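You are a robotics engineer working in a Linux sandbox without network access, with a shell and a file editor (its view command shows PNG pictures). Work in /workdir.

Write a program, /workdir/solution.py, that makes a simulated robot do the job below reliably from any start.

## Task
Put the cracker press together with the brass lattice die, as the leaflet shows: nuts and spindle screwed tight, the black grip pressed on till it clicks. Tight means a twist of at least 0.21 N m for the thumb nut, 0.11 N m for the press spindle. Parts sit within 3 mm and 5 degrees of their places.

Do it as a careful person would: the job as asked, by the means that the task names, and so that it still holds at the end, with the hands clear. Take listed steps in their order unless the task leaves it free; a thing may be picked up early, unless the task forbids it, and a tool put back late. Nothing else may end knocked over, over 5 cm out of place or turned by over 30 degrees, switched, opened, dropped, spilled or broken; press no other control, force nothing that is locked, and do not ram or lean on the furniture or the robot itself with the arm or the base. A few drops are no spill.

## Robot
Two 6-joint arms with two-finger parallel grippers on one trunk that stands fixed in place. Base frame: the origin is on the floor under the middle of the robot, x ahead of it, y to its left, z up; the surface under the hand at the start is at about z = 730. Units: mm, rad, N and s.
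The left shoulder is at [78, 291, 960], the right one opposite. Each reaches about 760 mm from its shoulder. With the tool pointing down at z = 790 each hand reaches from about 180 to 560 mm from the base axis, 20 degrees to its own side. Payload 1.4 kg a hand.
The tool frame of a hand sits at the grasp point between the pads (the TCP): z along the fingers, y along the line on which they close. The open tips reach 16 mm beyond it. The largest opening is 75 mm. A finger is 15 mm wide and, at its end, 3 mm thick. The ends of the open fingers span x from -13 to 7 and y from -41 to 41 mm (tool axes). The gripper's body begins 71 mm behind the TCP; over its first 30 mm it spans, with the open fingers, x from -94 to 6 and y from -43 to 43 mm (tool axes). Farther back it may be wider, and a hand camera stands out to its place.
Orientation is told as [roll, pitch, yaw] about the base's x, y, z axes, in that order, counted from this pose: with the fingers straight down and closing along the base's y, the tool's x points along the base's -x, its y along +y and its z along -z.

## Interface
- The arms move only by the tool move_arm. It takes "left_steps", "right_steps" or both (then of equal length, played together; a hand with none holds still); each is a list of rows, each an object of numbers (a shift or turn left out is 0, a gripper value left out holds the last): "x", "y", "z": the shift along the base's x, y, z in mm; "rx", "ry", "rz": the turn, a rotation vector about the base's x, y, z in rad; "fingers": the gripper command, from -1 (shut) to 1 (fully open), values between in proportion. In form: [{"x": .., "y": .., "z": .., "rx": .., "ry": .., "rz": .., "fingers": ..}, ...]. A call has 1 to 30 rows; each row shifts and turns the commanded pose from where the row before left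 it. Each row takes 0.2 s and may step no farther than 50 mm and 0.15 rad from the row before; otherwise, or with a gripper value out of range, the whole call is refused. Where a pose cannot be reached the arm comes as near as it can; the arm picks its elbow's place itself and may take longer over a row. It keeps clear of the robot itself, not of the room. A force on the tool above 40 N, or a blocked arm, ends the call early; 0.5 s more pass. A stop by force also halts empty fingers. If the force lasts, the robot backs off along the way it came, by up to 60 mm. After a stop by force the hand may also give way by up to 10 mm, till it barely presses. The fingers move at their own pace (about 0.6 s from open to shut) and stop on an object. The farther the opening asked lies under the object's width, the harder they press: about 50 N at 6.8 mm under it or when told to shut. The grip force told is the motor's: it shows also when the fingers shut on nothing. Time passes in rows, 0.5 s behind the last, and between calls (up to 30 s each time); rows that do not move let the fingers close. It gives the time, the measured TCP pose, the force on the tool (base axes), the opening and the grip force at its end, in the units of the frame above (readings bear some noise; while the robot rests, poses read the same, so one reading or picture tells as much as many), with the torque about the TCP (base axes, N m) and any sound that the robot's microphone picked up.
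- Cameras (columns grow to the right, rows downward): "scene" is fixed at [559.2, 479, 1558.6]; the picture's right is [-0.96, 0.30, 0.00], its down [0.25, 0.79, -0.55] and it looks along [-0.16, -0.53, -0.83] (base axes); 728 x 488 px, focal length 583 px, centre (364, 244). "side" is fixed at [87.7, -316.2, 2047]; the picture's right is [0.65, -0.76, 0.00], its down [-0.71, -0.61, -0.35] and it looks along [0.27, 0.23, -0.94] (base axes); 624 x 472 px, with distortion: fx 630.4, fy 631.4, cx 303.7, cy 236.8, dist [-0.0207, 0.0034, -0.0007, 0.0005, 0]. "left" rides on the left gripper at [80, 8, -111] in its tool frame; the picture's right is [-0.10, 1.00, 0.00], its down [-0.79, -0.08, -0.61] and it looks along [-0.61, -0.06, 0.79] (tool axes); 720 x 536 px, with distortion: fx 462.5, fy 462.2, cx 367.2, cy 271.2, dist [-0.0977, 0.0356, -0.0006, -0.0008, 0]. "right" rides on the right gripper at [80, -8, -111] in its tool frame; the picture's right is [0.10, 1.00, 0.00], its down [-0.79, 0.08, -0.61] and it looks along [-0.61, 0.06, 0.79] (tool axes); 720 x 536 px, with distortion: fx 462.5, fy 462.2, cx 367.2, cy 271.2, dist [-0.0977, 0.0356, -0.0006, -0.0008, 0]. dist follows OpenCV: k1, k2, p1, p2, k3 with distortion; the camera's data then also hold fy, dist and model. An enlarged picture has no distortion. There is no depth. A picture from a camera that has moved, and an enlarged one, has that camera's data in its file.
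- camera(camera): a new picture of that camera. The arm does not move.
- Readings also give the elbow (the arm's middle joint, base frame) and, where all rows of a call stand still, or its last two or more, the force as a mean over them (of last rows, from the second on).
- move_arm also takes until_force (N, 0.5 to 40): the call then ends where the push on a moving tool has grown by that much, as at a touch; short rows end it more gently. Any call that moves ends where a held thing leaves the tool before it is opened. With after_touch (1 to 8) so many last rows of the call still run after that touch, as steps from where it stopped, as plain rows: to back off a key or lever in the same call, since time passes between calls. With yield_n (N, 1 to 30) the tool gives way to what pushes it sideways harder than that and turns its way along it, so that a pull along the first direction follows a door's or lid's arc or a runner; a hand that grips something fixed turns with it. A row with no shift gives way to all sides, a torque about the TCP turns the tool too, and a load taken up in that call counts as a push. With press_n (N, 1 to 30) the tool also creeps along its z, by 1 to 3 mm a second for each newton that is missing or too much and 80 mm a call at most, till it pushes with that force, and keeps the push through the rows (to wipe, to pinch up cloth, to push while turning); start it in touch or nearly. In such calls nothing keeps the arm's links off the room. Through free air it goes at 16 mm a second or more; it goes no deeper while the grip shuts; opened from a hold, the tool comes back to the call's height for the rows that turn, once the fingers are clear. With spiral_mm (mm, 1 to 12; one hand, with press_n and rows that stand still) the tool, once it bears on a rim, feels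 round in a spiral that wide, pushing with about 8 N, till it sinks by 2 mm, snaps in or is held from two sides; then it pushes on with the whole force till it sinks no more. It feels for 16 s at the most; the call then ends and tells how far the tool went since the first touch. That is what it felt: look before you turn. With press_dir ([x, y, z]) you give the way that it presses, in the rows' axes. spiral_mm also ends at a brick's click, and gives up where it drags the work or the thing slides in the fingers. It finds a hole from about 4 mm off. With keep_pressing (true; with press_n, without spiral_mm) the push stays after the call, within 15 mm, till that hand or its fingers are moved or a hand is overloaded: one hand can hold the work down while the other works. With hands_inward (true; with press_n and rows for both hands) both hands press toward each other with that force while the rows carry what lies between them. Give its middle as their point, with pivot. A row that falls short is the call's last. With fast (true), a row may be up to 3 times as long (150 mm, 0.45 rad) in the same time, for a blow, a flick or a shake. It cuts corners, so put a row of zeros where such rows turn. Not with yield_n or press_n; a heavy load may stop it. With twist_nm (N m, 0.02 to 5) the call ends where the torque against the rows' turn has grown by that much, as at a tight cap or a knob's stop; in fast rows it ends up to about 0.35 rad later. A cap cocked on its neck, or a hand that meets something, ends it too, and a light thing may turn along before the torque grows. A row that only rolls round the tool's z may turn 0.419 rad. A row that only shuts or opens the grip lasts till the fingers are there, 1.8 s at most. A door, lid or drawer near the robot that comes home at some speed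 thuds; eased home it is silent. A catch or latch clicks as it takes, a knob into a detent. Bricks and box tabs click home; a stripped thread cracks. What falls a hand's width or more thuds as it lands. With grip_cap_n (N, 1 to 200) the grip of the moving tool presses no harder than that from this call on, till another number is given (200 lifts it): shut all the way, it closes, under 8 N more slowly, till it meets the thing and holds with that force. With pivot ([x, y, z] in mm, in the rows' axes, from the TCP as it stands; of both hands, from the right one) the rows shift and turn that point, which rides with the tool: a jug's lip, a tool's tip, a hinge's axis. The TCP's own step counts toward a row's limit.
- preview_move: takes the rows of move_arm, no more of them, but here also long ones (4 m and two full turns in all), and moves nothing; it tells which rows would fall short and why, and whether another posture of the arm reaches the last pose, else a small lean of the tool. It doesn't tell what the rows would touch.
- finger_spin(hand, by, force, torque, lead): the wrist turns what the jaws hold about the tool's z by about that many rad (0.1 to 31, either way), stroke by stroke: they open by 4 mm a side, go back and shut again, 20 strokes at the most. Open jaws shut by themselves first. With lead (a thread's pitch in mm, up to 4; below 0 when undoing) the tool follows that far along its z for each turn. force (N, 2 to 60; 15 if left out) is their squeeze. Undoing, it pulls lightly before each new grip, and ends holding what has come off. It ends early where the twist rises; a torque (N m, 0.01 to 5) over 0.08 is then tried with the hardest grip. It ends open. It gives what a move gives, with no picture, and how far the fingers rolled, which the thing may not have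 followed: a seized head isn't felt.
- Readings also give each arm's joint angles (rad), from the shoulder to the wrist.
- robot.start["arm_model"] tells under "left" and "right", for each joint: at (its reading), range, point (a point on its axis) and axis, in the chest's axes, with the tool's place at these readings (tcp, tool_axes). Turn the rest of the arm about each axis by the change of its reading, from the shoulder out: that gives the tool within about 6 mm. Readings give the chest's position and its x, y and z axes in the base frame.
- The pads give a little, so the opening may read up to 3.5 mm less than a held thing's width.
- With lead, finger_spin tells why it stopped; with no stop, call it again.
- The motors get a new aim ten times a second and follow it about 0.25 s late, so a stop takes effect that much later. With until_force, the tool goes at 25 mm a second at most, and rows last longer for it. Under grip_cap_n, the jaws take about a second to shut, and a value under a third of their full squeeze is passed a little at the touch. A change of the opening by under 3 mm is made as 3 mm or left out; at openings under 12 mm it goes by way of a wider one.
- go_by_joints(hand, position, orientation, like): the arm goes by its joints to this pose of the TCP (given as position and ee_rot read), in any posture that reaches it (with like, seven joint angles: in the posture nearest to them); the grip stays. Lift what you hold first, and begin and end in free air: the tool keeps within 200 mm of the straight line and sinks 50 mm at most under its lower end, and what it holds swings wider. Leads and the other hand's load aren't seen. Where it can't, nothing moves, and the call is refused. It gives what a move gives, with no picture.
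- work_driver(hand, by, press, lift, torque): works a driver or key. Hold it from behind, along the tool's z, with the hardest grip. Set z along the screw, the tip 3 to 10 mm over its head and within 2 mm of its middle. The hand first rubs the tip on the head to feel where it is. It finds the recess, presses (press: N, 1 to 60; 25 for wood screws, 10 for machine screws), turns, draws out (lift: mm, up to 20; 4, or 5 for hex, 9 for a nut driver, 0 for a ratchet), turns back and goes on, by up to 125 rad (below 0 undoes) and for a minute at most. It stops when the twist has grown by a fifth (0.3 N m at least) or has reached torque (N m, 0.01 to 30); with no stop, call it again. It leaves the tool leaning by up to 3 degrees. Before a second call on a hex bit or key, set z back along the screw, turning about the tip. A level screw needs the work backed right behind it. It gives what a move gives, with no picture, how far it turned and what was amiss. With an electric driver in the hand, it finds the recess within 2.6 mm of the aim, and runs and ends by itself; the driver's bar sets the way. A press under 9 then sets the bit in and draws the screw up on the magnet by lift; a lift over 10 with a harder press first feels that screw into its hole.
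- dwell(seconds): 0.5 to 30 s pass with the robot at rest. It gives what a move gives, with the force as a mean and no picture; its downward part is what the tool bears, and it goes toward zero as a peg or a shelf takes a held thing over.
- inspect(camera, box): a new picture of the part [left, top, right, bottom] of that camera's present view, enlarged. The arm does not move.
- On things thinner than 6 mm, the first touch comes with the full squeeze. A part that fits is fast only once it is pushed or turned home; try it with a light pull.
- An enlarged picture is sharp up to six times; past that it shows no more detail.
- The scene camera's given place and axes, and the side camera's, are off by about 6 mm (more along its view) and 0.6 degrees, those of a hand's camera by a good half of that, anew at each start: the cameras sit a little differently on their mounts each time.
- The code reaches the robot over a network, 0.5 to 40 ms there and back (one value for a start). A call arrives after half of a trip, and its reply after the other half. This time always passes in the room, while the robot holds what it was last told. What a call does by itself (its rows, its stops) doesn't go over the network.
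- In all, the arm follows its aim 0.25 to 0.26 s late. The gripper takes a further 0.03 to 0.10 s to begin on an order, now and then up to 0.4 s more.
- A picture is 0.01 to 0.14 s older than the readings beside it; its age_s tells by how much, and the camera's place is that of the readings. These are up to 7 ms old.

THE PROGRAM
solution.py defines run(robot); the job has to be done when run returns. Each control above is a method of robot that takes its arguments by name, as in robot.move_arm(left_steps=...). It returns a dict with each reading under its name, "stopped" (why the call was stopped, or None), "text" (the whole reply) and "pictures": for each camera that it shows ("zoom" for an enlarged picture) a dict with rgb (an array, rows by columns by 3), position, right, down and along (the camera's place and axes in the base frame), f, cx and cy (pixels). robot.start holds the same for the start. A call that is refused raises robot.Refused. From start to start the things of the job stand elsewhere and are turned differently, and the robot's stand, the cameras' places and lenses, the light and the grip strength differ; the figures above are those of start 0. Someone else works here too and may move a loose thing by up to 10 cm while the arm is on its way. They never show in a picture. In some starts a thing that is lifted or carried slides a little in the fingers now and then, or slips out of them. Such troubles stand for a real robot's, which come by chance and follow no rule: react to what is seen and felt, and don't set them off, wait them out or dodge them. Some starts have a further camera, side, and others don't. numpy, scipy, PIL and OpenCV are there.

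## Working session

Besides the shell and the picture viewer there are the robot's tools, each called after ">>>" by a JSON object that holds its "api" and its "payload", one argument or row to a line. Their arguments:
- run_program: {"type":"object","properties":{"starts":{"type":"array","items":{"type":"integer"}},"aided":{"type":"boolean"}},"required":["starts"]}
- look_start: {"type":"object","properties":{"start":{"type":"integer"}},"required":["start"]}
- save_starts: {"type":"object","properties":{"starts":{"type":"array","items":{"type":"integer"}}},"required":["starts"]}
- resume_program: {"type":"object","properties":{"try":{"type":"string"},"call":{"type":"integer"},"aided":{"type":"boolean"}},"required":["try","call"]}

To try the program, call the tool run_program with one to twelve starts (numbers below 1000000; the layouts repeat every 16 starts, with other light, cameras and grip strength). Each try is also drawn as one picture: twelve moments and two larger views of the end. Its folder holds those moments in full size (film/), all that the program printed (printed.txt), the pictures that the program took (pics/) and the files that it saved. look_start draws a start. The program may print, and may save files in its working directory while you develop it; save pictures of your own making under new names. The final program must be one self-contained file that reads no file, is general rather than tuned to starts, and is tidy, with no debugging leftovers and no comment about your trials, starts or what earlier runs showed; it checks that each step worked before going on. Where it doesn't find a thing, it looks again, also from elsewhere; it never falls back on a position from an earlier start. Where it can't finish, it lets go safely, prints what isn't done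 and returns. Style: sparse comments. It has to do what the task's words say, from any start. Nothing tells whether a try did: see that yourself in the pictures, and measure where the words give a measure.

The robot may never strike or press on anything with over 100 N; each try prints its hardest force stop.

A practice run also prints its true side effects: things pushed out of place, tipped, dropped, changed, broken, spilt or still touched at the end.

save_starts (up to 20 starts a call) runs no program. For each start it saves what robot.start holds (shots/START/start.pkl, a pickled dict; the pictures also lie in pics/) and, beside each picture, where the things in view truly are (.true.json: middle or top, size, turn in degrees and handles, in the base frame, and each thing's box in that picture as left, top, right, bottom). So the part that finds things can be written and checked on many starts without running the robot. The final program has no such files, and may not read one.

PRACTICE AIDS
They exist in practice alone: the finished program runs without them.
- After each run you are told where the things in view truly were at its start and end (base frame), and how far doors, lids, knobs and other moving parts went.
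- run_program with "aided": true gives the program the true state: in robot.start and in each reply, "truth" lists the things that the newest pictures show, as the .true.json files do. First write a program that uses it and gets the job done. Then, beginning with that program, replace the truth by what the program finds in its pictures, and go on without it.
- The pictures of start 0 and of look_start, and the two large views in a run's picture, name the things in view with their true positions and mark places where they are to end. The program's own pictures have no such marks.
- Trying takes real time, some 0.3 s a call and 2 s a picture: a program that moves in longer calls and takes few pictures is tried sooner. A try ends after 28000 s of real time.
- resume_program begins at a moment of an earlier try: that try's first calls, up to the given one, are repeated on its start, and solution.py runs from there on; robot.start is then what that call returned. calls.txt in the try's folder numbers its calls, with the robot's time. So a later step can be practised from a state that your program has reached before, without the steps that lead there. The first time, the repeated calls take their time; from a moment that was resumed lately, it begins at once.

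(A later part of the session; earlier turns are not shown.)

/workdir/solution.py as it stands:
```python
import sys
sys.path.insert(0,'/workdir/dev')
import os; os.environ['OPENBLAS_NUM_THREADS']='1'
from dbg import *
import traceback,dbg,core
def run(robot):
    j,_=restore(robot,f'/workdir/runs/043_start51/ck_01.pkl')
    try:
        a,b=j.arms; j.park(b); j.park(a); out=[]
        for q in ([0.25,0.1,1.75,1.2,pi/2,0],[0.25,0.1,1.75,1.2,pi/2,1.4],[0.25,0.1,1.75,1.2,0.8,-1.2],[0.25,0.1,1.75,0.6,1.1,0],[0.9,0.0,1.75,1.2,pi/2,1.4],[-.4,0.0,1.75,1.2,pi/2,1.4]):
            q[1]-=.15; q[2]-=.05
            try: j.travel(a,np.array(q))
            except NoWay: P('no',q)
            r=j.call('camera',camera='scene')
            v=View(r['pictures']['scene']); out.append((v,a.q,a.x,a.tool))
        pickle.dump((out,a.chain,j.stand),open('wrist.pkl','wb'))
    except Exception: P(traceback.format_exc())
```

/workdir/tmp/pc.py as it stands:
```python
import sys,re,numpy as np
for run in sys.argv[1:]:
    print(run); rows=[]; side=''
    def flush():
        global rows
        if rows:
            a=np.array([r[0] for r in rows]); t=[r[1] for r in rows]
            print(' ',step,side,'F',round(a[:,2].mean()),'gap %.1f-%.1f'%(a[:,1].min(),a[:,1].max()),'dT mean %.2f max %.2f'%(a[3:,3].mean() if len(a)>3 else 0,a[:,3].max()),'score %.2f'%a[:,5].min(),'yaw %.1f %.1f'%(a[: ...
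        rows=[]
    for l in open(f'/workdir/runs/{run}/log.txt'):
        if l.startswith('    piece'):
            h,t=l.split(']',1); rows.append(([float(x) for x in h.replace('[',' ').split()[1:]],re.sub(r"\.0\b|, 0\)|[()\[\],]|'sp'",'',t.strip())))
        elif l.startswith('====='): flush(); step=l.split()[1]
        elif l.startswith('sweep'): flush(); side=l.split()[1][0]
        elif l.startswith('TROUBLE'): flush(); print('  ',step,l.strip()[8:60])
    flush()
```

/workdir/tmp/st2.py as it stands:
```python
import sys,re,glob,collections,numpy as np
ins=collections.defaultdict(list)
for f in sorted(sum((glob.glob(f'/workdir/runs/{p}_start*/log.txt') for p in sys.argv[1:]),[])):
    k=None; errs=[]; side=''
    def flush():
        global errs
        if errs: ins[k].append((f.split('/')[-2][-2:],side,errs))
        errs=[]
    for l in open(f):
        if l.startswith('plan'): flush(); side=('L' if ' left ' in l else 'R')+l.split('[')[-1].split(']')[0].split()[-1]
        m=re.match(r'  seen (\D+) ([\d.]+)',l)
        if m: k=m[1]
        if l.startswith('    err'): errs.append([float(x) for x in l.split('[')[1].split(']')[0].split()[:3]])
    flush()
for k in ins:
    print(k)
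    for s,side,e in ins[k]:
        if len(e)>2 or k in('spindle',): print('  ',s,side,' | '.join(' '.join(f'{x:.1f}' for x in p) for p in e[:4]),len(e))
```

View /workdir/tmp/a.png

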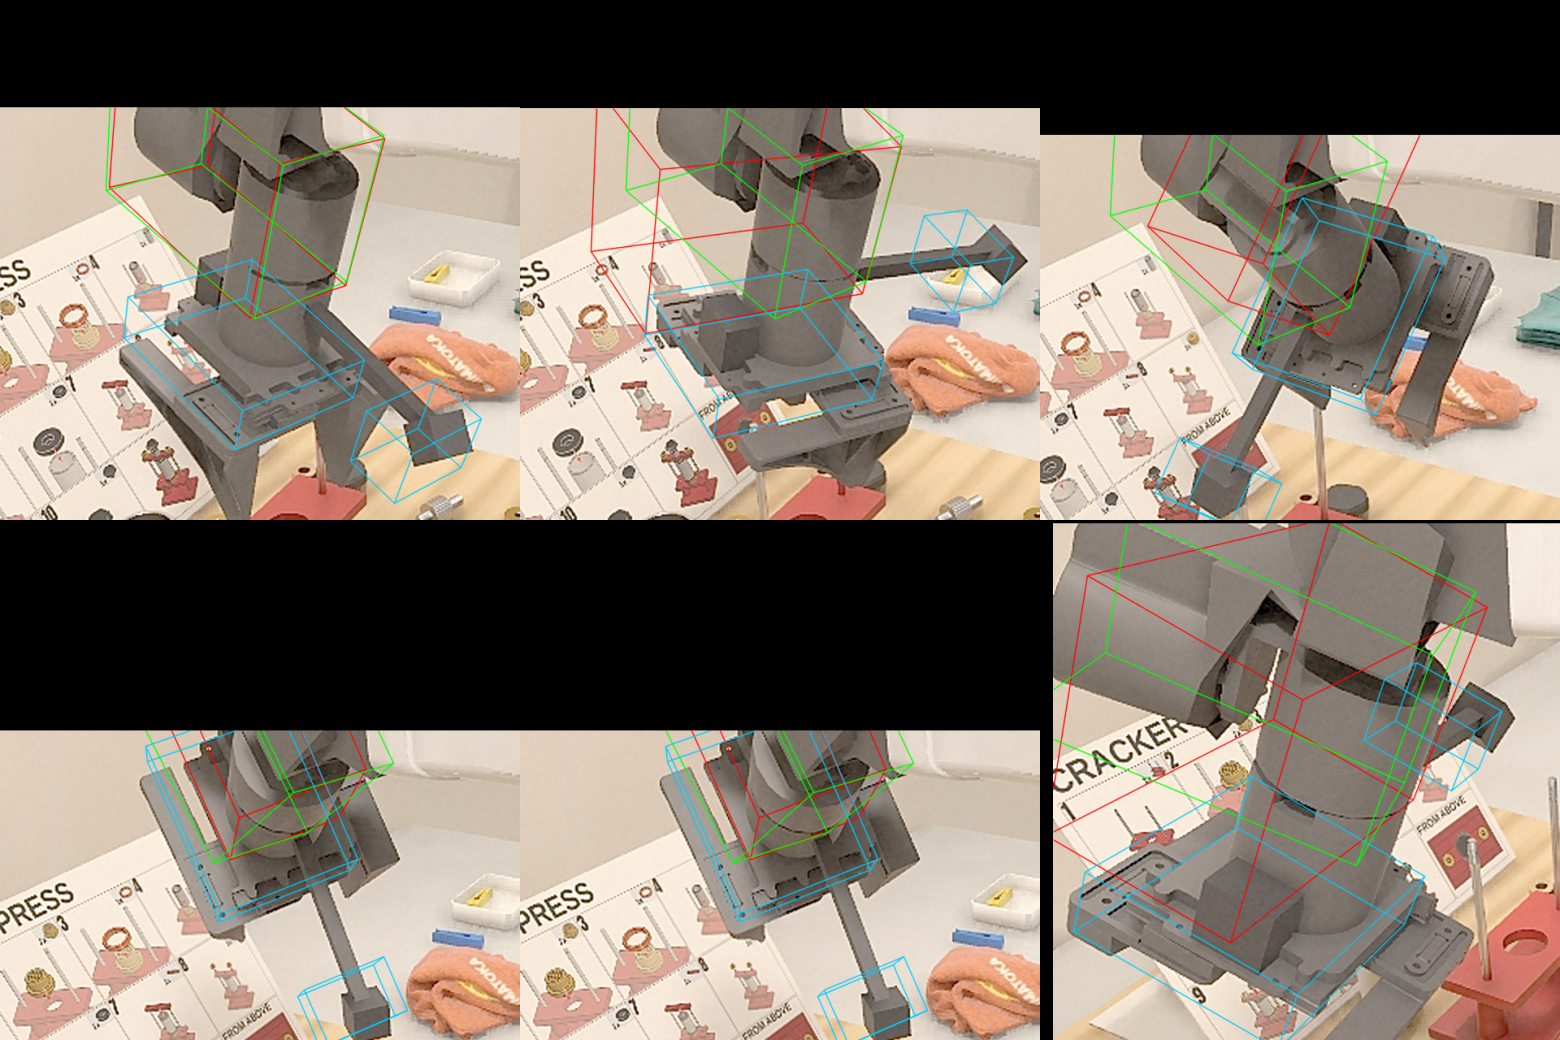

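```bash
cd /workdir && for s in 49 51 53 54 57 58 59 60 61 62 63; do echo -n "$s: "; grep -h "gauge spindle" runs/043_start$s/log.txt | head -1| cut -c1-70; done; python3 tmp/st2.py 043 | cut -c1-150 | grep -A14 "^spindle\|^yoke" | head -34; python3 tmp/pc.py 043_start57 043_start61 043_start49 2>&1 | cut -c1-250 | head -40
```

```text
49:   gauge spindle 0.48 [ 0.27 -0.57 11.24] count 9.3 []
51:   gauge spindle 0.61 [ 0.47 -0.3  10.91] count 9.3 []
53:   gauge spindle 0.6 [ 0.17  0.29 11.14] count 9.3 []
54:   gauge spindle 0.49 [ 0.53 -0.2  10.99] count 9.3 []
57:   gauge spindle 0.59 [ 0.5   0.34 11.52] count 9.3 []
58:   gauge spindle 0.45 [0.06 0.29 9.99] count 9.3 []
59:   gauge spindle 0.6 [ 0.32  0.04 10.74] count 9.3 []
60:   gauge spindle 0.41 [ 0.21  0.15 10.81] count 9.3 []
61:   gauge spindle 0.53 [ 0.18  0.18 11.54] count 9.3 []
62:   gauge spindle 0.63 [ 0.21 -0.32 11.47] count 9.3 []
63:   gauge spindle 0.64 [ 0.27 -0.12 10.89] count 9.3 []
yoke
   54 R40. 1.2 0.9 31.3 | 1.4 -1.1 29.9 | 1.2 -0.4 27.6 | 9.3 -0.2 0.6 4
   58 R25. 1.2 0.1 33.1 | 2.5 -1.3 28.1 | 2.2 0.3 12.3 | 2.3 -0.1 0.3 4
   59 R40. 0.5 0.9 33.2 | 0.7 0.7 27.1 | 1.5 -0.8 12.9 | 1.9 0.4 -0.1 4
   61 R25. 2.8 -0.8 33.3 | 0.5 -1.1 25.9 | 1.0 0.4 0.9 3
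   62 R30. 1.5 1.4 32.5 | 1.1 -0.8 29.6 | 0.5 -1.1 29.9 | 0.7 0.1 29.2 5
   63 L40. 3.1 8.3 22.8 | 3.0 -0.7 12.8 | 2.9 -0.3 13.1 | 2.9 0.2 0.1 4
thumb nut
   49 L30. 1.7 0.5 19.9 | 2.1 -1.0 13.6 | 2.6 -0.9 10.2 3
   49 R25. -0.9 2.5 20.2 | 1.2 0.9 12.5 | 2.0 1.4 7.0 3
   51 L35. 2.4 -0.3 19.3 | 3.3 -1.6 13.4 | 3.7 -1.7 10.5 | 3.5 -1.2 9.7 4
   51 R35. 0.8 0.6 20.2 | 2.0 1.0 14.1 | 2.7 1.2 8.5 3
   53 R35. -2.0 1.2 20.1 | 2.7 1.9 6.9 | 2.9 2.9 6.8 3
   53 R30. 2.2 1.0 17.8 | 2.1 1.4 12.6 | 2.8 1.8 6.6 3
   54 L45. 1.6 -1.0 20.1 | 2.6 -1.1 15.6 | 2.9 -1.4 12.7 | 3.2 -1.5 7.2 4
--
spindle
   49 R70. -0.1 0.6 13.2 | 1.5 -0.7 10.7 2
   51 R90. -0.7 0.1 14.8 | 0.9 1.3 12.1 2
   53 R85. 2.1 2.5 13.2 | 3.0 3.0 12.7 | 3.6 2.1 12.9 | 2.6 1.6 11.7 4
   54 R80. 0.3 -0.8 14.2 | 1.6 0.3 11.1 2
   57 R85. -0.5 -0.2 12.5 | -0.2 1.0 12.8 | 0.4 1.6 13.6 | 1.1 1.6 14.0 6
   57 R85. 0.1 -0.7 14.6 | 0.8 0.4 11.0 2
   58 R55. -0.1 1.4 21.6 | -0.3 -1.3 15.0 | 1.0 1.7 12.2 3
   59 R60. -4.4 1.8 17.1 | -0.7 -0.8 10.1 2
   60 R65. -0.0 1.2 21.8 | 0.1 -1.1 16.9 | -0.1 0.8 13.1 | -0.9 -0.4 10.4 4
   61 R90. 1.7 0.3 23.5 1
   61 R80. 1.8 0.3 22.0 | 1.2 0.9 11.3 | 1.8 1.1 11.1 3
   62 R45. 2.6 2.6 20.3 | 5.0 2.1 19.2 | 7.8 -2.8 19.9 | 7.9 -2.8 20.0 6
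   63 L90. -0.4 0.5 21.6 1
   63 R85. 1.2 1.0 13.5 | 1.4 1.4 11.3 2
043_start57
   8 stopped in row 5 (right hand): the held thing left t
  13 l F 33 gap 28.2-29.1 dT mean 0.20 max 0.35 score 0.60 yaw -1.7 3.1 n 13 None  > None 
  14 r F 33 gap 27.9-30.6 dT mean 0.17 max 0.47 score 0.28 yaw -6.5 -0.5 n 13 None  > None 
   15 the spindle would not go home 1012 1796.9
  16 r F 35 gap 27.0-27.3 dT mean 0.33 max 0.55 score 0.44 yaw -2.8 2.0 n 13 None  > None 
043_start61
   10 the thumb nut is nowhere to be seen 515 907.2
  13 l F 30 gap 27.6-29.1 dT mean 0.22 max 0.46 score 0.63 yaw 0.5 2.3 n 13 None  > None 
  14 r F 29 gap 27.9-29.1 dT mean 0.14 max 0.30 score 0.55 yaw -1.7 0.9 n 13 None  > None 
   15 stopped in row 7 (right hand): the held thing left t
   15 stopped in row 24 (right hand): the force on the too
  16 r F 30 gap 27.1-27.3 dT mean 0.29 max 0.45 score 0.52 yaw -3.1 1.5 n 13 None  > None 
   17 stopped in row 4 (right hand): the held thing left t
043_start49
  13 l F 32 gap 28.2-29.0 dT mean 0.23 max 0.59 score 0.63 yaw -0.8 1.2 n 13 None  > None 
  14 r F 35 gap 27.9-29.0 dT mean 0.20 max 0.42 score 0.55 yaw -1.1 0.1 n 13 None  > None 
  16 l F 34 gap 27.1-27.3 dT mean 0.30 max 0.59 score 0.43 yaw -2.2 1.1 n 13 None  > None 
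```

```bash
cd /workdir; wc -l src/*.py; cat build.py; cat tmp/ed.py; cat tmp/whole.py
```

```text
  429 src/a_geo.py
  114 src/b_parts.py
  321 src/c_arm.py
  236 src/d_cell.py
  387 src/e_find.py
  256 src/f_hand.py
  326 src/g_job.py
 2069 total
import glob,sys
def text(files): return "\n\n".join(open(f).read().strip("\n")+"\n" for f in files)
src=sorted(glob.glob('/workdir/src/[a-z]_*.py'))
open('/workdir/dev/core.py','w').write(text(src))
if len(sys.argv)>1 and sys.argv[1]=='final': open('/workdir/solution.py','w').write(__import__('re').sub(r'\n\n\n+( +)',r'\n\n\1',''.join(l for l in text(src).splitlines(True) if '# DEV' not in l)))
elif len(sys.argv)>1: open('/workdir/solution.py','w').write("import sys\nsys.path.insert(0,'/workdir/dev')\n"+open(sys.argv[1]).read())
def sub(p,a,b):
    p='/workdir/src/'+p; s=open(p).read(); assert s.count(a)>=1,(p,a); open(p,'w').write(s.replace(a,b))
def cut(f,a,b,new):
    s=open('/workdir/src/'+f).read(); i=s.index(a); j=s.index(b,i); open('/workdir/src/'+f,'w').write(s[:i]+new+s[j:])
import os; os.environ['OPENBLAS_NUM_THREADS']='1'
from dbg import *
import traceback
def run(robot):
    cv2.setNumThreads(1); spy=Spy(robot); job=Job(spy)
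    try: job.work()
    except Exception: P(traceback.format_exc()); print(traceback.format_exc()[-600:])
    P('END',spy.n,job.now['time_s'],time.process_time()); print('t',job.now['time_s'])
```

```bash
cd /workdir; cat src/a_geo.py
```

```text
import copy  # DEV
import itertools
from collections import Counter
from contextlib import suppress
from functools import cached_property, lru_cache, partial
from math import acos, atan2, cos, hypot, pi, sin

import cv2
import numpy as np
from numpy.linalg import inv, norm
from scipy.spatial import ConvexHull
from scipy.spatial.transform import Rotation

# ---------------------------------------------------------------- poses

DOWN = np.diag([-1.0, 1.0, -1.0])
UP = np.array([0.0, 0.0, 1.0])
rad = np.radians


def P(*a):  # DEV
    import dbg  # DEV
    dbg.P(*a)  # DEV


def dd(A, B):  # DEV
    return np.r_[diff(A, B)[:3], np.degrees(diff(A, B)[3:])]  # DEV


def turn(v):
    return cv2.Rodrigues(np.asarray(v, float))[0]


def rotvec(R):
    return Rotation.from_matrix(R).as_rotvec()


def pose(R=None, p=(0, 0, 0)):
    T = np.eye(4)
    if R is not None:
        T[:3, :3] = R
    T[:3, 3] = p
    return T


def shift(x=0.0, y=0.0, z=0.0):
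    return pose(None, (x, y, z))


def spin(angle):
    return pose(turn(angle * UP))


def tip(angle):
    return pose(turn([0, angle, 0]))


def apply(T, X):
    return np.asarray(X, float) @ T[:3, :3].T + T[:3, 3]


def nudge(T, d):
    return pose(turn(d[3:]) @ T[:3, :3], T[:3, 3] + d[:3])


def diff(A, B):
    return np.r_[A[:3, 3] - B[:3, 3], rotvec(A[:3, :3] @ B[:3, :3].T)]


def squared(T):
    u, _, v = np.linalg.svd(T[:3, :3])
    return pose(u @ v, T[:3, 3])


def between(a, b):
    """The smallest rotation that takes direction a to direction b."""
    w = np.cross(a, b)
    return turn(w / (norm(w) + 1e-12) * np.arctan2(norm(w), np.dot(a, b)))


def aim(heading, tilt):
    """Tool axes: fingers closing level, tilted from straight down toward the heading."""
    return turn(heading * UP) @ turn([0, -tilt, 0]) @ DOWN


def lean(T):
    return np.arccos(np.clip(T[2, 2], -1, 1))


def wrap(a, period=2 * np.pi):
    return (a + period / 2) % period - period / 2


def spread(*sigmas):
    return np.diag(np.square(np.array(sigmas, float)))


# ---------------------------------------------------------------- shapes


class Solid:
    """A convex body (cylinder about z, or polytope) with bores along z, and the edges it shows."""

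    def __init__(self, points, lines=(), circle=None, holes=(), opaque=True):
        self.points = np.array(points, float)
        self.lines, self.circle, self.holes, self.opaque = list(lines), circle, holes, opaque
        self.z = self.points[:, 2].min(), self.points[:, 2].max()
        self.centre = self.points.mean(0)
        self.radius = norm(self.points - self.centre, axis=1).max() + 2
        if circle:
            self.planes = np.array([[0, 0, -1, self.z[0]], [0, 0, 1, -self.z[1]]])
        elif opaque:
            self.planes = np.unique(ConvexHull(self.points).equations.round(5), axis=0)

    def blocks(self, P, D, far, skin):
        along = D @ self.planes[:, :3].T
        t = -(P @ self.planes[:, :3].T + self.planes[:, 3] + skin) / np.where(abs(along) < 1e-9, 1e-9, along)
        a = np.maximum(np.where(along <= -1e-9, t, 0).max(1), 0)
        b = np.minimum(np.where(along > -1e-9, t, 1e9).min(1), far)
        if self.circle:
            lo, hi = tube_span(P, D, *self.circle[:2], self.circle[2] - skin)
            a, b = np.maximum(a, lo), np.minimum(b, hi)
        hit = b > a
        for x, y, r in self.holes:
            lo, hi = tube_span(P, D, x, y, r + skin)
            hit &= (lo > a) | (hi < b)
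        return hit

    def skin(self, spacing):
        """Points all over the surface."""
        out = []
        for a, b, c in self.points[ConvexHull(self.points).simplices]:
            n = int(max(norm(a - b), norm(b - c), norm(c - a)) / spacing * 1.5) + 1
            i, j = np.triu_indices(n + 1)
            out.append(a + np.outer(i / n, b - a) + np.outer((n - j) / n, c - a))
        out = np.vstack([self.points, *out])
        return out[np.unique(np.round(out / spacing), axis=0, return_index=True)[1]]

    def distance(self, P):
        d = (self.planes[:, :3] @ P.T + self.planes[:, 3:]).max(0)
        if self.circle:
            e = np.hypot(P[:, 0] - self.circle[0], P[:, 1] - self.circle[1]) - self.circle[2]
            d = np.where((d > 0) & (e > 0), np.hypot(d, e), np.maximum(d, e))
        for x, y, r in self.holes:
            d = np.maximum(d, r - np.hypot(P[:, 0] - x, P[:, 1] - y))
        return d


def tube_span(P, D, x, y, r):
    o = P[:, :2] - (x, y)
    a, b = (D[:, :2] ** 2).sum(1) + 1e-12, (o * D[:, :2]).sum(1)
    q = b * b - a * ((o * o).sum(1) - r * r)
    w = np.sqrt(np.maximum(q, 0))
    return np.where(q > 0, (-b - w) / a, 1e9), np.where(q > 0, (-b + w) / a, -1e9)


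def ring_points(r, z, n, x=0.0, y=0.0, phase=0.0):
    t = phase + np.arange(n) * 2 * np.pi / n
    return np.c_[x + r * np.cos(t), y + r * np.sin(t), np.full(n, z)]


def disc(r, z0, z1, bore=0.0, x=0.0, y=0.0):
    points = np.vstack([ring_points(r, z, 16, x, y) for z in (z0, z1)])
    return Solid(points, circle=(x, y, r), holes=[(x, y, bore)] if bore else [])


def prism(corners, z0, z1, holes=()):
    low, top = ([(*c[:2], z) for c in corners] for z in (z0, z1))
    lines = [(f[i - 1], f[i]) for f in (low, top) for i in range(len(f))] + list(zip(low, top))
    return Solid(low + top, lines, holes=holes)


def slab(hx, hy, z0, z1, holes=(), x=0.0, y=0.0):
    return prism([(x + hx, y + hy), (x - hx, y + hy), (x - hx, y - hy), (x + hx, y - hy)], z0, z1, holes)


def blank(solid):
    """A body that hides others but whose own edges are too soft to go by."""
    solid.lines = []
    return solid


def wire(points):
    return Solid(points, zip(points[:-1], points[1:]), opaque=False)


def outline(shape, eye, density):
    """Points and tangents on the edges that a shape may show to the eye."""
    P, D, lines = [], [], []
    for s in shape:
        lines += s.lines
        if s.circle:
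            x, y, r = s.circle
            mid, half = atan2(eye[1] - y, eye[0] - x), acos(r / max(r, hypot(eye[0] - x, eye[1] - y)))
            lines += [[(x + r * cos(t), y + r * sin(t), z) for z in s.z] for t in (mid - half, mid + half)]
        for (x, y, r), z in itertools.product([*s.holes, s.circle] if s.circle else s.holes, s.z):
            n = max(12, int(2 * pi * r * density))
            P.append(ring_points(r, z, n, x, y))
            D.append(ring_points(1, 0, n, phase=pi / 2))
    a, b = np.array(lines, float).transpose(1, 0, 2)
    length = norm(b - a, axis=1)
    n = np.maximum(1, (length * density).astype(int))
    i = np.repeat(np.arange(len(n)), n)
    t = (np.arange(len(i)) - (np.cumsum(n) - n)[i] + 0.5) / n[i]
    return np.vstack([*P, a[i] + t[:, None] * (b - a)[i]]), np.vstack([*D, (b - a)[i] / length[i, None]])


def hidden(shape, T, X, eye, skin):
    P = (X - T[:3, 3]) @ T[:3, :3]
    D = (eye - X) @ T[:3, :3]
    far = norm(D, axis=1)
    D /= far[:, None]
    out = np.zeros(len(P), bool)
    for s in shape:
        if s.opaque and (((s.centre - P) ** 2).sum(1) - np.einsum("ij,ij->i", s.centre - P, D) ** 2 < s.radius ** 2).any():
            out |= s.blocks(P, D, far, skin)
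    return out


def finger_edges(gap):
    outer = [(7, 3.9, 11), (7, 5.2, 4), (7, 6.5, -4), (7, 10.4, -18.3), (7, 15.2, -30), (7, 19.4, -40.3)]
    inner = [(3, 0, 16), (-3, 0, 16), (-5.6, 0, 14.4), (-19.7, 0, -0.2), (-32.8, 0.6, -15.2)]
    return [wire([(x, s * (gap / 2 + y), z) for x, y, z in line]) for s in (1, -1) for line in (outer, inner)]


@lru_cache(maxsize=None)
def hand_shape(gap):
    tip = [(x, y, z) for z, t, xs in ((16, 3.3, (5, -4)), (11, 4, (7, -9)), (-5, 6.7, (7, -24))) for x in xs for y in (0, t)]
    mid = [(x, y, z) for z, t, xs in ((-5, 6.7, (7, -24)), (-42, 20.5, (7, -59))) for x in xs for y in (0, t)]
    root = [(x, y, z) for z, t, xs in ((-42, 20.5, (7, -59)), (-55, 25, (7, -94)), (-68, 25, (7, -94))) for x in xs
            for y in (0, t if x > -70 else 16)]
    fingers = [Solid([(x, s * (gap / 2 + y), z) for x, y, z in piece]) for piece in (tip, mid, root) for s in (1, -1)]
    return fingers + [slab(50, 43, -88, -60, x=-44), disc(30, -180, -88, x=-44)]


@lru_cache(maxsize=None)
def hand_cloud(gap):
    solids = hand_shape(gap) + [slab(16, 24, -130, -96, x=82), slab(35, 12, -125, -105, x=35), slab(60, 32, -215, -130, x=-72)]
    return np.vstack([s.skin(4 if s.z[1] > -50 else 7 if s.z[1] > -90 else 10) for s in solids])


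# ---------------------------------------------------------------- pictures


class View:
    def __init__(self, picture, T=None):
        self.rgb = picture["rgb"]
        self.h, self.w = self.rgb.shape[:2]
        axes = np.array([picture[k] for k in ("right", "down", "along")]).T
        self.T = squared(pose(axes, picture["position"])) if T is None else T
        self.f = np.array([picture["f"], picture.get("fy", picture["f"])])
        self.c = np.array([picture["cx"], picture["cy"]]) - 0.5
        self.dist = np.array(picture.get("dist", np.zeros(5)), float)
        self.covers = []

    @cached_property
    def tone(self):
        return (50 * cv2.GaussianBlur(16 * np.sqrt(self.rgb.astype(np.float32) + 8), (0, 0), 0.7)).astype(np.int16)

    @property
    def eye(self):
        return self.T[:3, 3]

    def pixel(self, X):
        C = (np.asarray(X) - self.eye) @ self.T[:3, :3]
        x, y = (np.clip(C[..., i] / np.maximum(C[..., 2], 1), -1.5, 1.5) for i in (0, 1))
        k1, k2, p1, p2, k3 = self.dist
        r = x * x + y * y
        g = 1 + r * (k1 + r * (k2 + r * k3))
        return np.stack([x * g + 2 * p1 * x * y + p2 * (r + 2 * x * x),
                         y * g + p1 * (r + 2 * y * y) + 2 * p2 * x * y], -1) * self.f + self.c

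    def ray(self, uv):
        K = np.array([[self.f[0], 0, self.c[0]], [0, self.f[1], self.c[1]], [0, 0, 1]])
        n = cv2.undistortPoints(np.asarray(uv, float).reshape(-1, 1, 2), K, self.dist).reshape(-1, 2)
        return np.c_[n, np.ones(len(n))] @ self.T[:3, :3].T

    def on_level(self, uv, z):
        d = self.ray(uv)
        return self.eye + d * ((z - self.eye[2]) / d[:, 2])[:, None]

    def inside(self, uv, margin=3):
        return (uv > margin).all(-1) & (uv < (self.w - 1 - margin, self.h - 1 - margin)).all(-1)

    def showing(self, mask):
        """The same view with a mask in place of the picture."""
        v = copy.copy(self)
        v.__dict__.pop("grain", None)
        v.tone = (2500 * cv2.GaussianBlur(mask.astype(np.float32), (0, 0), 1)).astype(np.int16)[..., None].repeat(3, 2)
        return v

    def lean(self):  # DEV
        v = copy.copy(self)  # DEV
        [v.__dict__.pop(k, None) for k in ("grain", "tone", "flow", "busy", "tints")]  # DEV
        return v  # DEV

    def paint(self, shape, T, scale=1.0):
        mask = np.zeros((int(self.h * scale), int(self.w * scale)), np.uint8)
        for s in shape:
            if s.opaque:
                uv = np.round(self.pixel(apply(T, s.points)) * scale * 8).astype(np.int32)
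                cv2.fillConvexPoly(mask, cv2.convexHull(uv), 1, 8, 3)
        return mask

    def covered(self):
        mask = np.zeros((self.h, self.w), np.uint8)
        for shape, T in self.covers:
            mask |= self.paint(shape, T)
        return cv2.dilate(mask, np.ones((5, 5)))

    @cached_property
    def grain(self):
        """Edge strength and direction (as a doubled angle) at each pixel."""
        gx, gy = (cv2.Sobel(self.tone, cv2.CV_32F, *order) / 400 for order in ((1, 0), (0, 1)))
        a, b, c = (np.einsum("ijk,ijk->ij", u, v) for u, v in ((gx, gx), (gy, gy), (gx, gy)))
        return np.dstack([a - b, 2 * c]) / (a + b + 12)[..., None]

    def red(self):
        r, g, b = cv2.split(cv2.GaussianBlur(self.rgb.astype(np.float32), (0, 0), 1) + 4)
        return (r > 2.1 * g) & (b > 0.7 * g)


def packed(image):
    return np.clip(np.round(50 * image), -127, 127).astype(np.int8)


def sample(image, uv):
    """An image's values at some pixels; images of whole numbers hold fiftieths."""
    grid = np.asarray(uv, np.float32).reshape(-1, uv.shape[-2], 2)
    method = cv2.INTER_NEAREST if image.dtype == np.int8 else cv2.INTER_LINEAR
    out = cv2.remap(image, grid, None, method, borderMode=cv2.BORDER_REPLICATE).reshape(uv.shape[:-1] + image.shape[2:])
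    return out if image.dtype == np.float32 else out * np.float32(0.02)


def bare_edges(view, shape, T, step):
    """Edge points that the shape itself does not hide: in space, in the picture, and their normals there."""
    eye = apply(inv(T), view.eye)
    P, D = outline(shape, eye, min(2.0, view.f[0] / norm(eye) / step))
    X = apply(T, P)
    ok = ~hidden(shape, T, X, view.eye, 0.15)
    uv = view.pixel(X[ok])
    t = view.pixel(X[ok] + 0.1 * D[ok] @ T[:3, :3].T) - uv
    return X[ok], uv, t[:, ::-1] * (-1, 1) / (norm(t, axis=1)[:, None] + 1e-12)


def visible_edges(view, shape, T, others=(), step=4.0):
    X, uv, normal = bare_edges(view, shape, T, step)
    ok = view.inside(uv) & (norm(X - view.eye, axis=1) > 70)
    for other, at in [*others, *view.covers]:
        ok[ok] = ~hidden(other, at, X[ok], view.eye, -0.7)
    return X[ok], uv[ok], normal[ok]


def nearest_edges(view, uv, normal, sigma):
    """For each point: how far along its normal the likeliest picture edge lies, and how clear it is."""
    reach = int(np.ceil(2.5 * sigma)) + 1
    grid = uv[:, None] + np.arange(-reach - 1, reach + 2)[None, :, None] * normal[:, None]
    side = np.c_[normal[:, 1], -normal[:, 0]][:, None]
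    line = sum(sample(view.tone, grid + a * side) for a in (-1.2, 0, 1.2)) / 3
    G = norm(line[:, 2:] - line[:, :-2], axis=2) / 2
    left, mid, right = G[:, :-2], G[:, 1:-1], G[:, 2:]
    peak = (mid >= left) & (mid > right)
    off = np.arange(1 - reach, reach) + peak * 0.5 * (left - right) / np.minimum(left - 2 * mid + right, -1e-6)
    clear = peak * mid ** 2 / (mid ** 2 + 16)
    pick = np.arange(len(uv)), (clear * mid ** 0.3 * np.exp(-0.5 * (off / sigma) ** 2)).argmax(1)
    return off[pick], clear[pick]


def pixel_jacobian(view, X, origin):
    G = np.stack([(view.pixel(X + 0.05 * e) - view.pixel(X)) / 0.05 for e in np.eye(3)], 2)
    return np.concatenate([G, np.cross((X - origin)[:, None], G)], 2)


def edge_jacobian(view, X, normal, origin):
    return (pixel_jacobian(view, X, origin) * normal[..., None]).sum(1)


def fit(views, shape, T, cov, sigmas=(4, 3, 2, 1.5, 1, 1), others=(), mean=None):
    """Pull a shape's pose onto the pictures' edges. Gives pose, share of edges found, covariance."""
    mean = T if mean is None else mean
    prior = inv(cov)
    score, H = 0.0, np.zeros((6, 6))
    for sigma in sigmas:
        rows = []
        for v in views:
            X, uv, normal = visible_edges(v, shape, T, others)
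            if len(X) >= 6:
                rows.append((edge_jacobian(v, X, normal, T[:3, 3]), *nearest_edges(v, uv, normal, sigma)))
        if not rows:
            return T, 0.0, cov
        A, off, clear = (np.concatenate(c) for c in zip(*rows))
        d, pull = np.zeros(6), prior @ diff(T, mean)
        for _ in range(5):
            w = clear / (1 + ((off - A @ d) / (0.6 * sigma)) ** 2) ** 2 / (2 * sigma ** 2)
            H = (A * w[:, None]).T @ A
            d = np.linalg.solve(H + prior, A.T @ (w * off) - pull)
        T = nudge(T, d)
        score = float(np.sum(clear * (abs(off - A @ d) < 1)) / (len(off) + 8))
    return T, score, inv(H + prior)


def locate(view, shape, T, cov, others=(), tries=4):
    """Like fit, but searches all poses that the covariance allows."""
    X, uv, normal = visible_edges(view, shape, T, others)
    if len(X) < 12:
        return T, 0.0, cov
    X, uv, normal = (a[::len(X) // 160 + 1] for a in (X, uv, normal))
    J, root = pixel_jacobian(view, X, T[:3, 3]), np.linalg.cholesky(cov)
    _, sizes, axes = np.linalg.svd((J @ root).reshape(-1, 6) / np.sqrt(len(X)), full_matrices=False)
    step = 2.5
    while np.prod(2 * np.floor(3 * sizes / step) + 1) > 12000:
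        step *= 1.15
    steps = [np.arange(-n, n + 1) * step for n in np.floor(3 * sizes / step)]
    grid = np.stack(np.meshgrid(*steps), -1).reshape(-1, 6)
    grid = grid[norm(grid / sizes, axis=1) < 3.4]
    moves = (grid / sizes) @ axes @ root.T
    field = sample(cv2.GaussianBlur(view.grain, (0, 0), 0.55 * step), uv + np.einsum("nij,mj->mni", J, moves))
    merit = np.einsum("mni,ni->m", field, doubled(normal)) * np.exp(-0.02 * ((grid / sizes) ** 2).sum(1))
    sigmas = [*np.geomspace(step, 1, int(3.5 * np.log(step)) + 2), 1]
    found, least = [], 0.7 * merit.max()
    while len(found) < tries and merit.max() >= least and np.isfinite(merit.max()) or not found:
        i = merit.argmax()
        found.append(fit([view], shape, nudge(T, moves[i]), cov, sigmas, others, T))
        merit[norm(grid - grid[i], axis=1) < 1.8 * step] = -np.inf
    return max(found, key=lambda f: f[1] - 0.003 * diff(f[0], T) @ np.linalg.solve(cov, diff(f[0], T)))


def doubled(normal):
    return np.stack([normal[..., 0] ** 2 - normal[..., 1] ** 2, 2 * normal[..., 0] * normal[..., 1]], -1)
```

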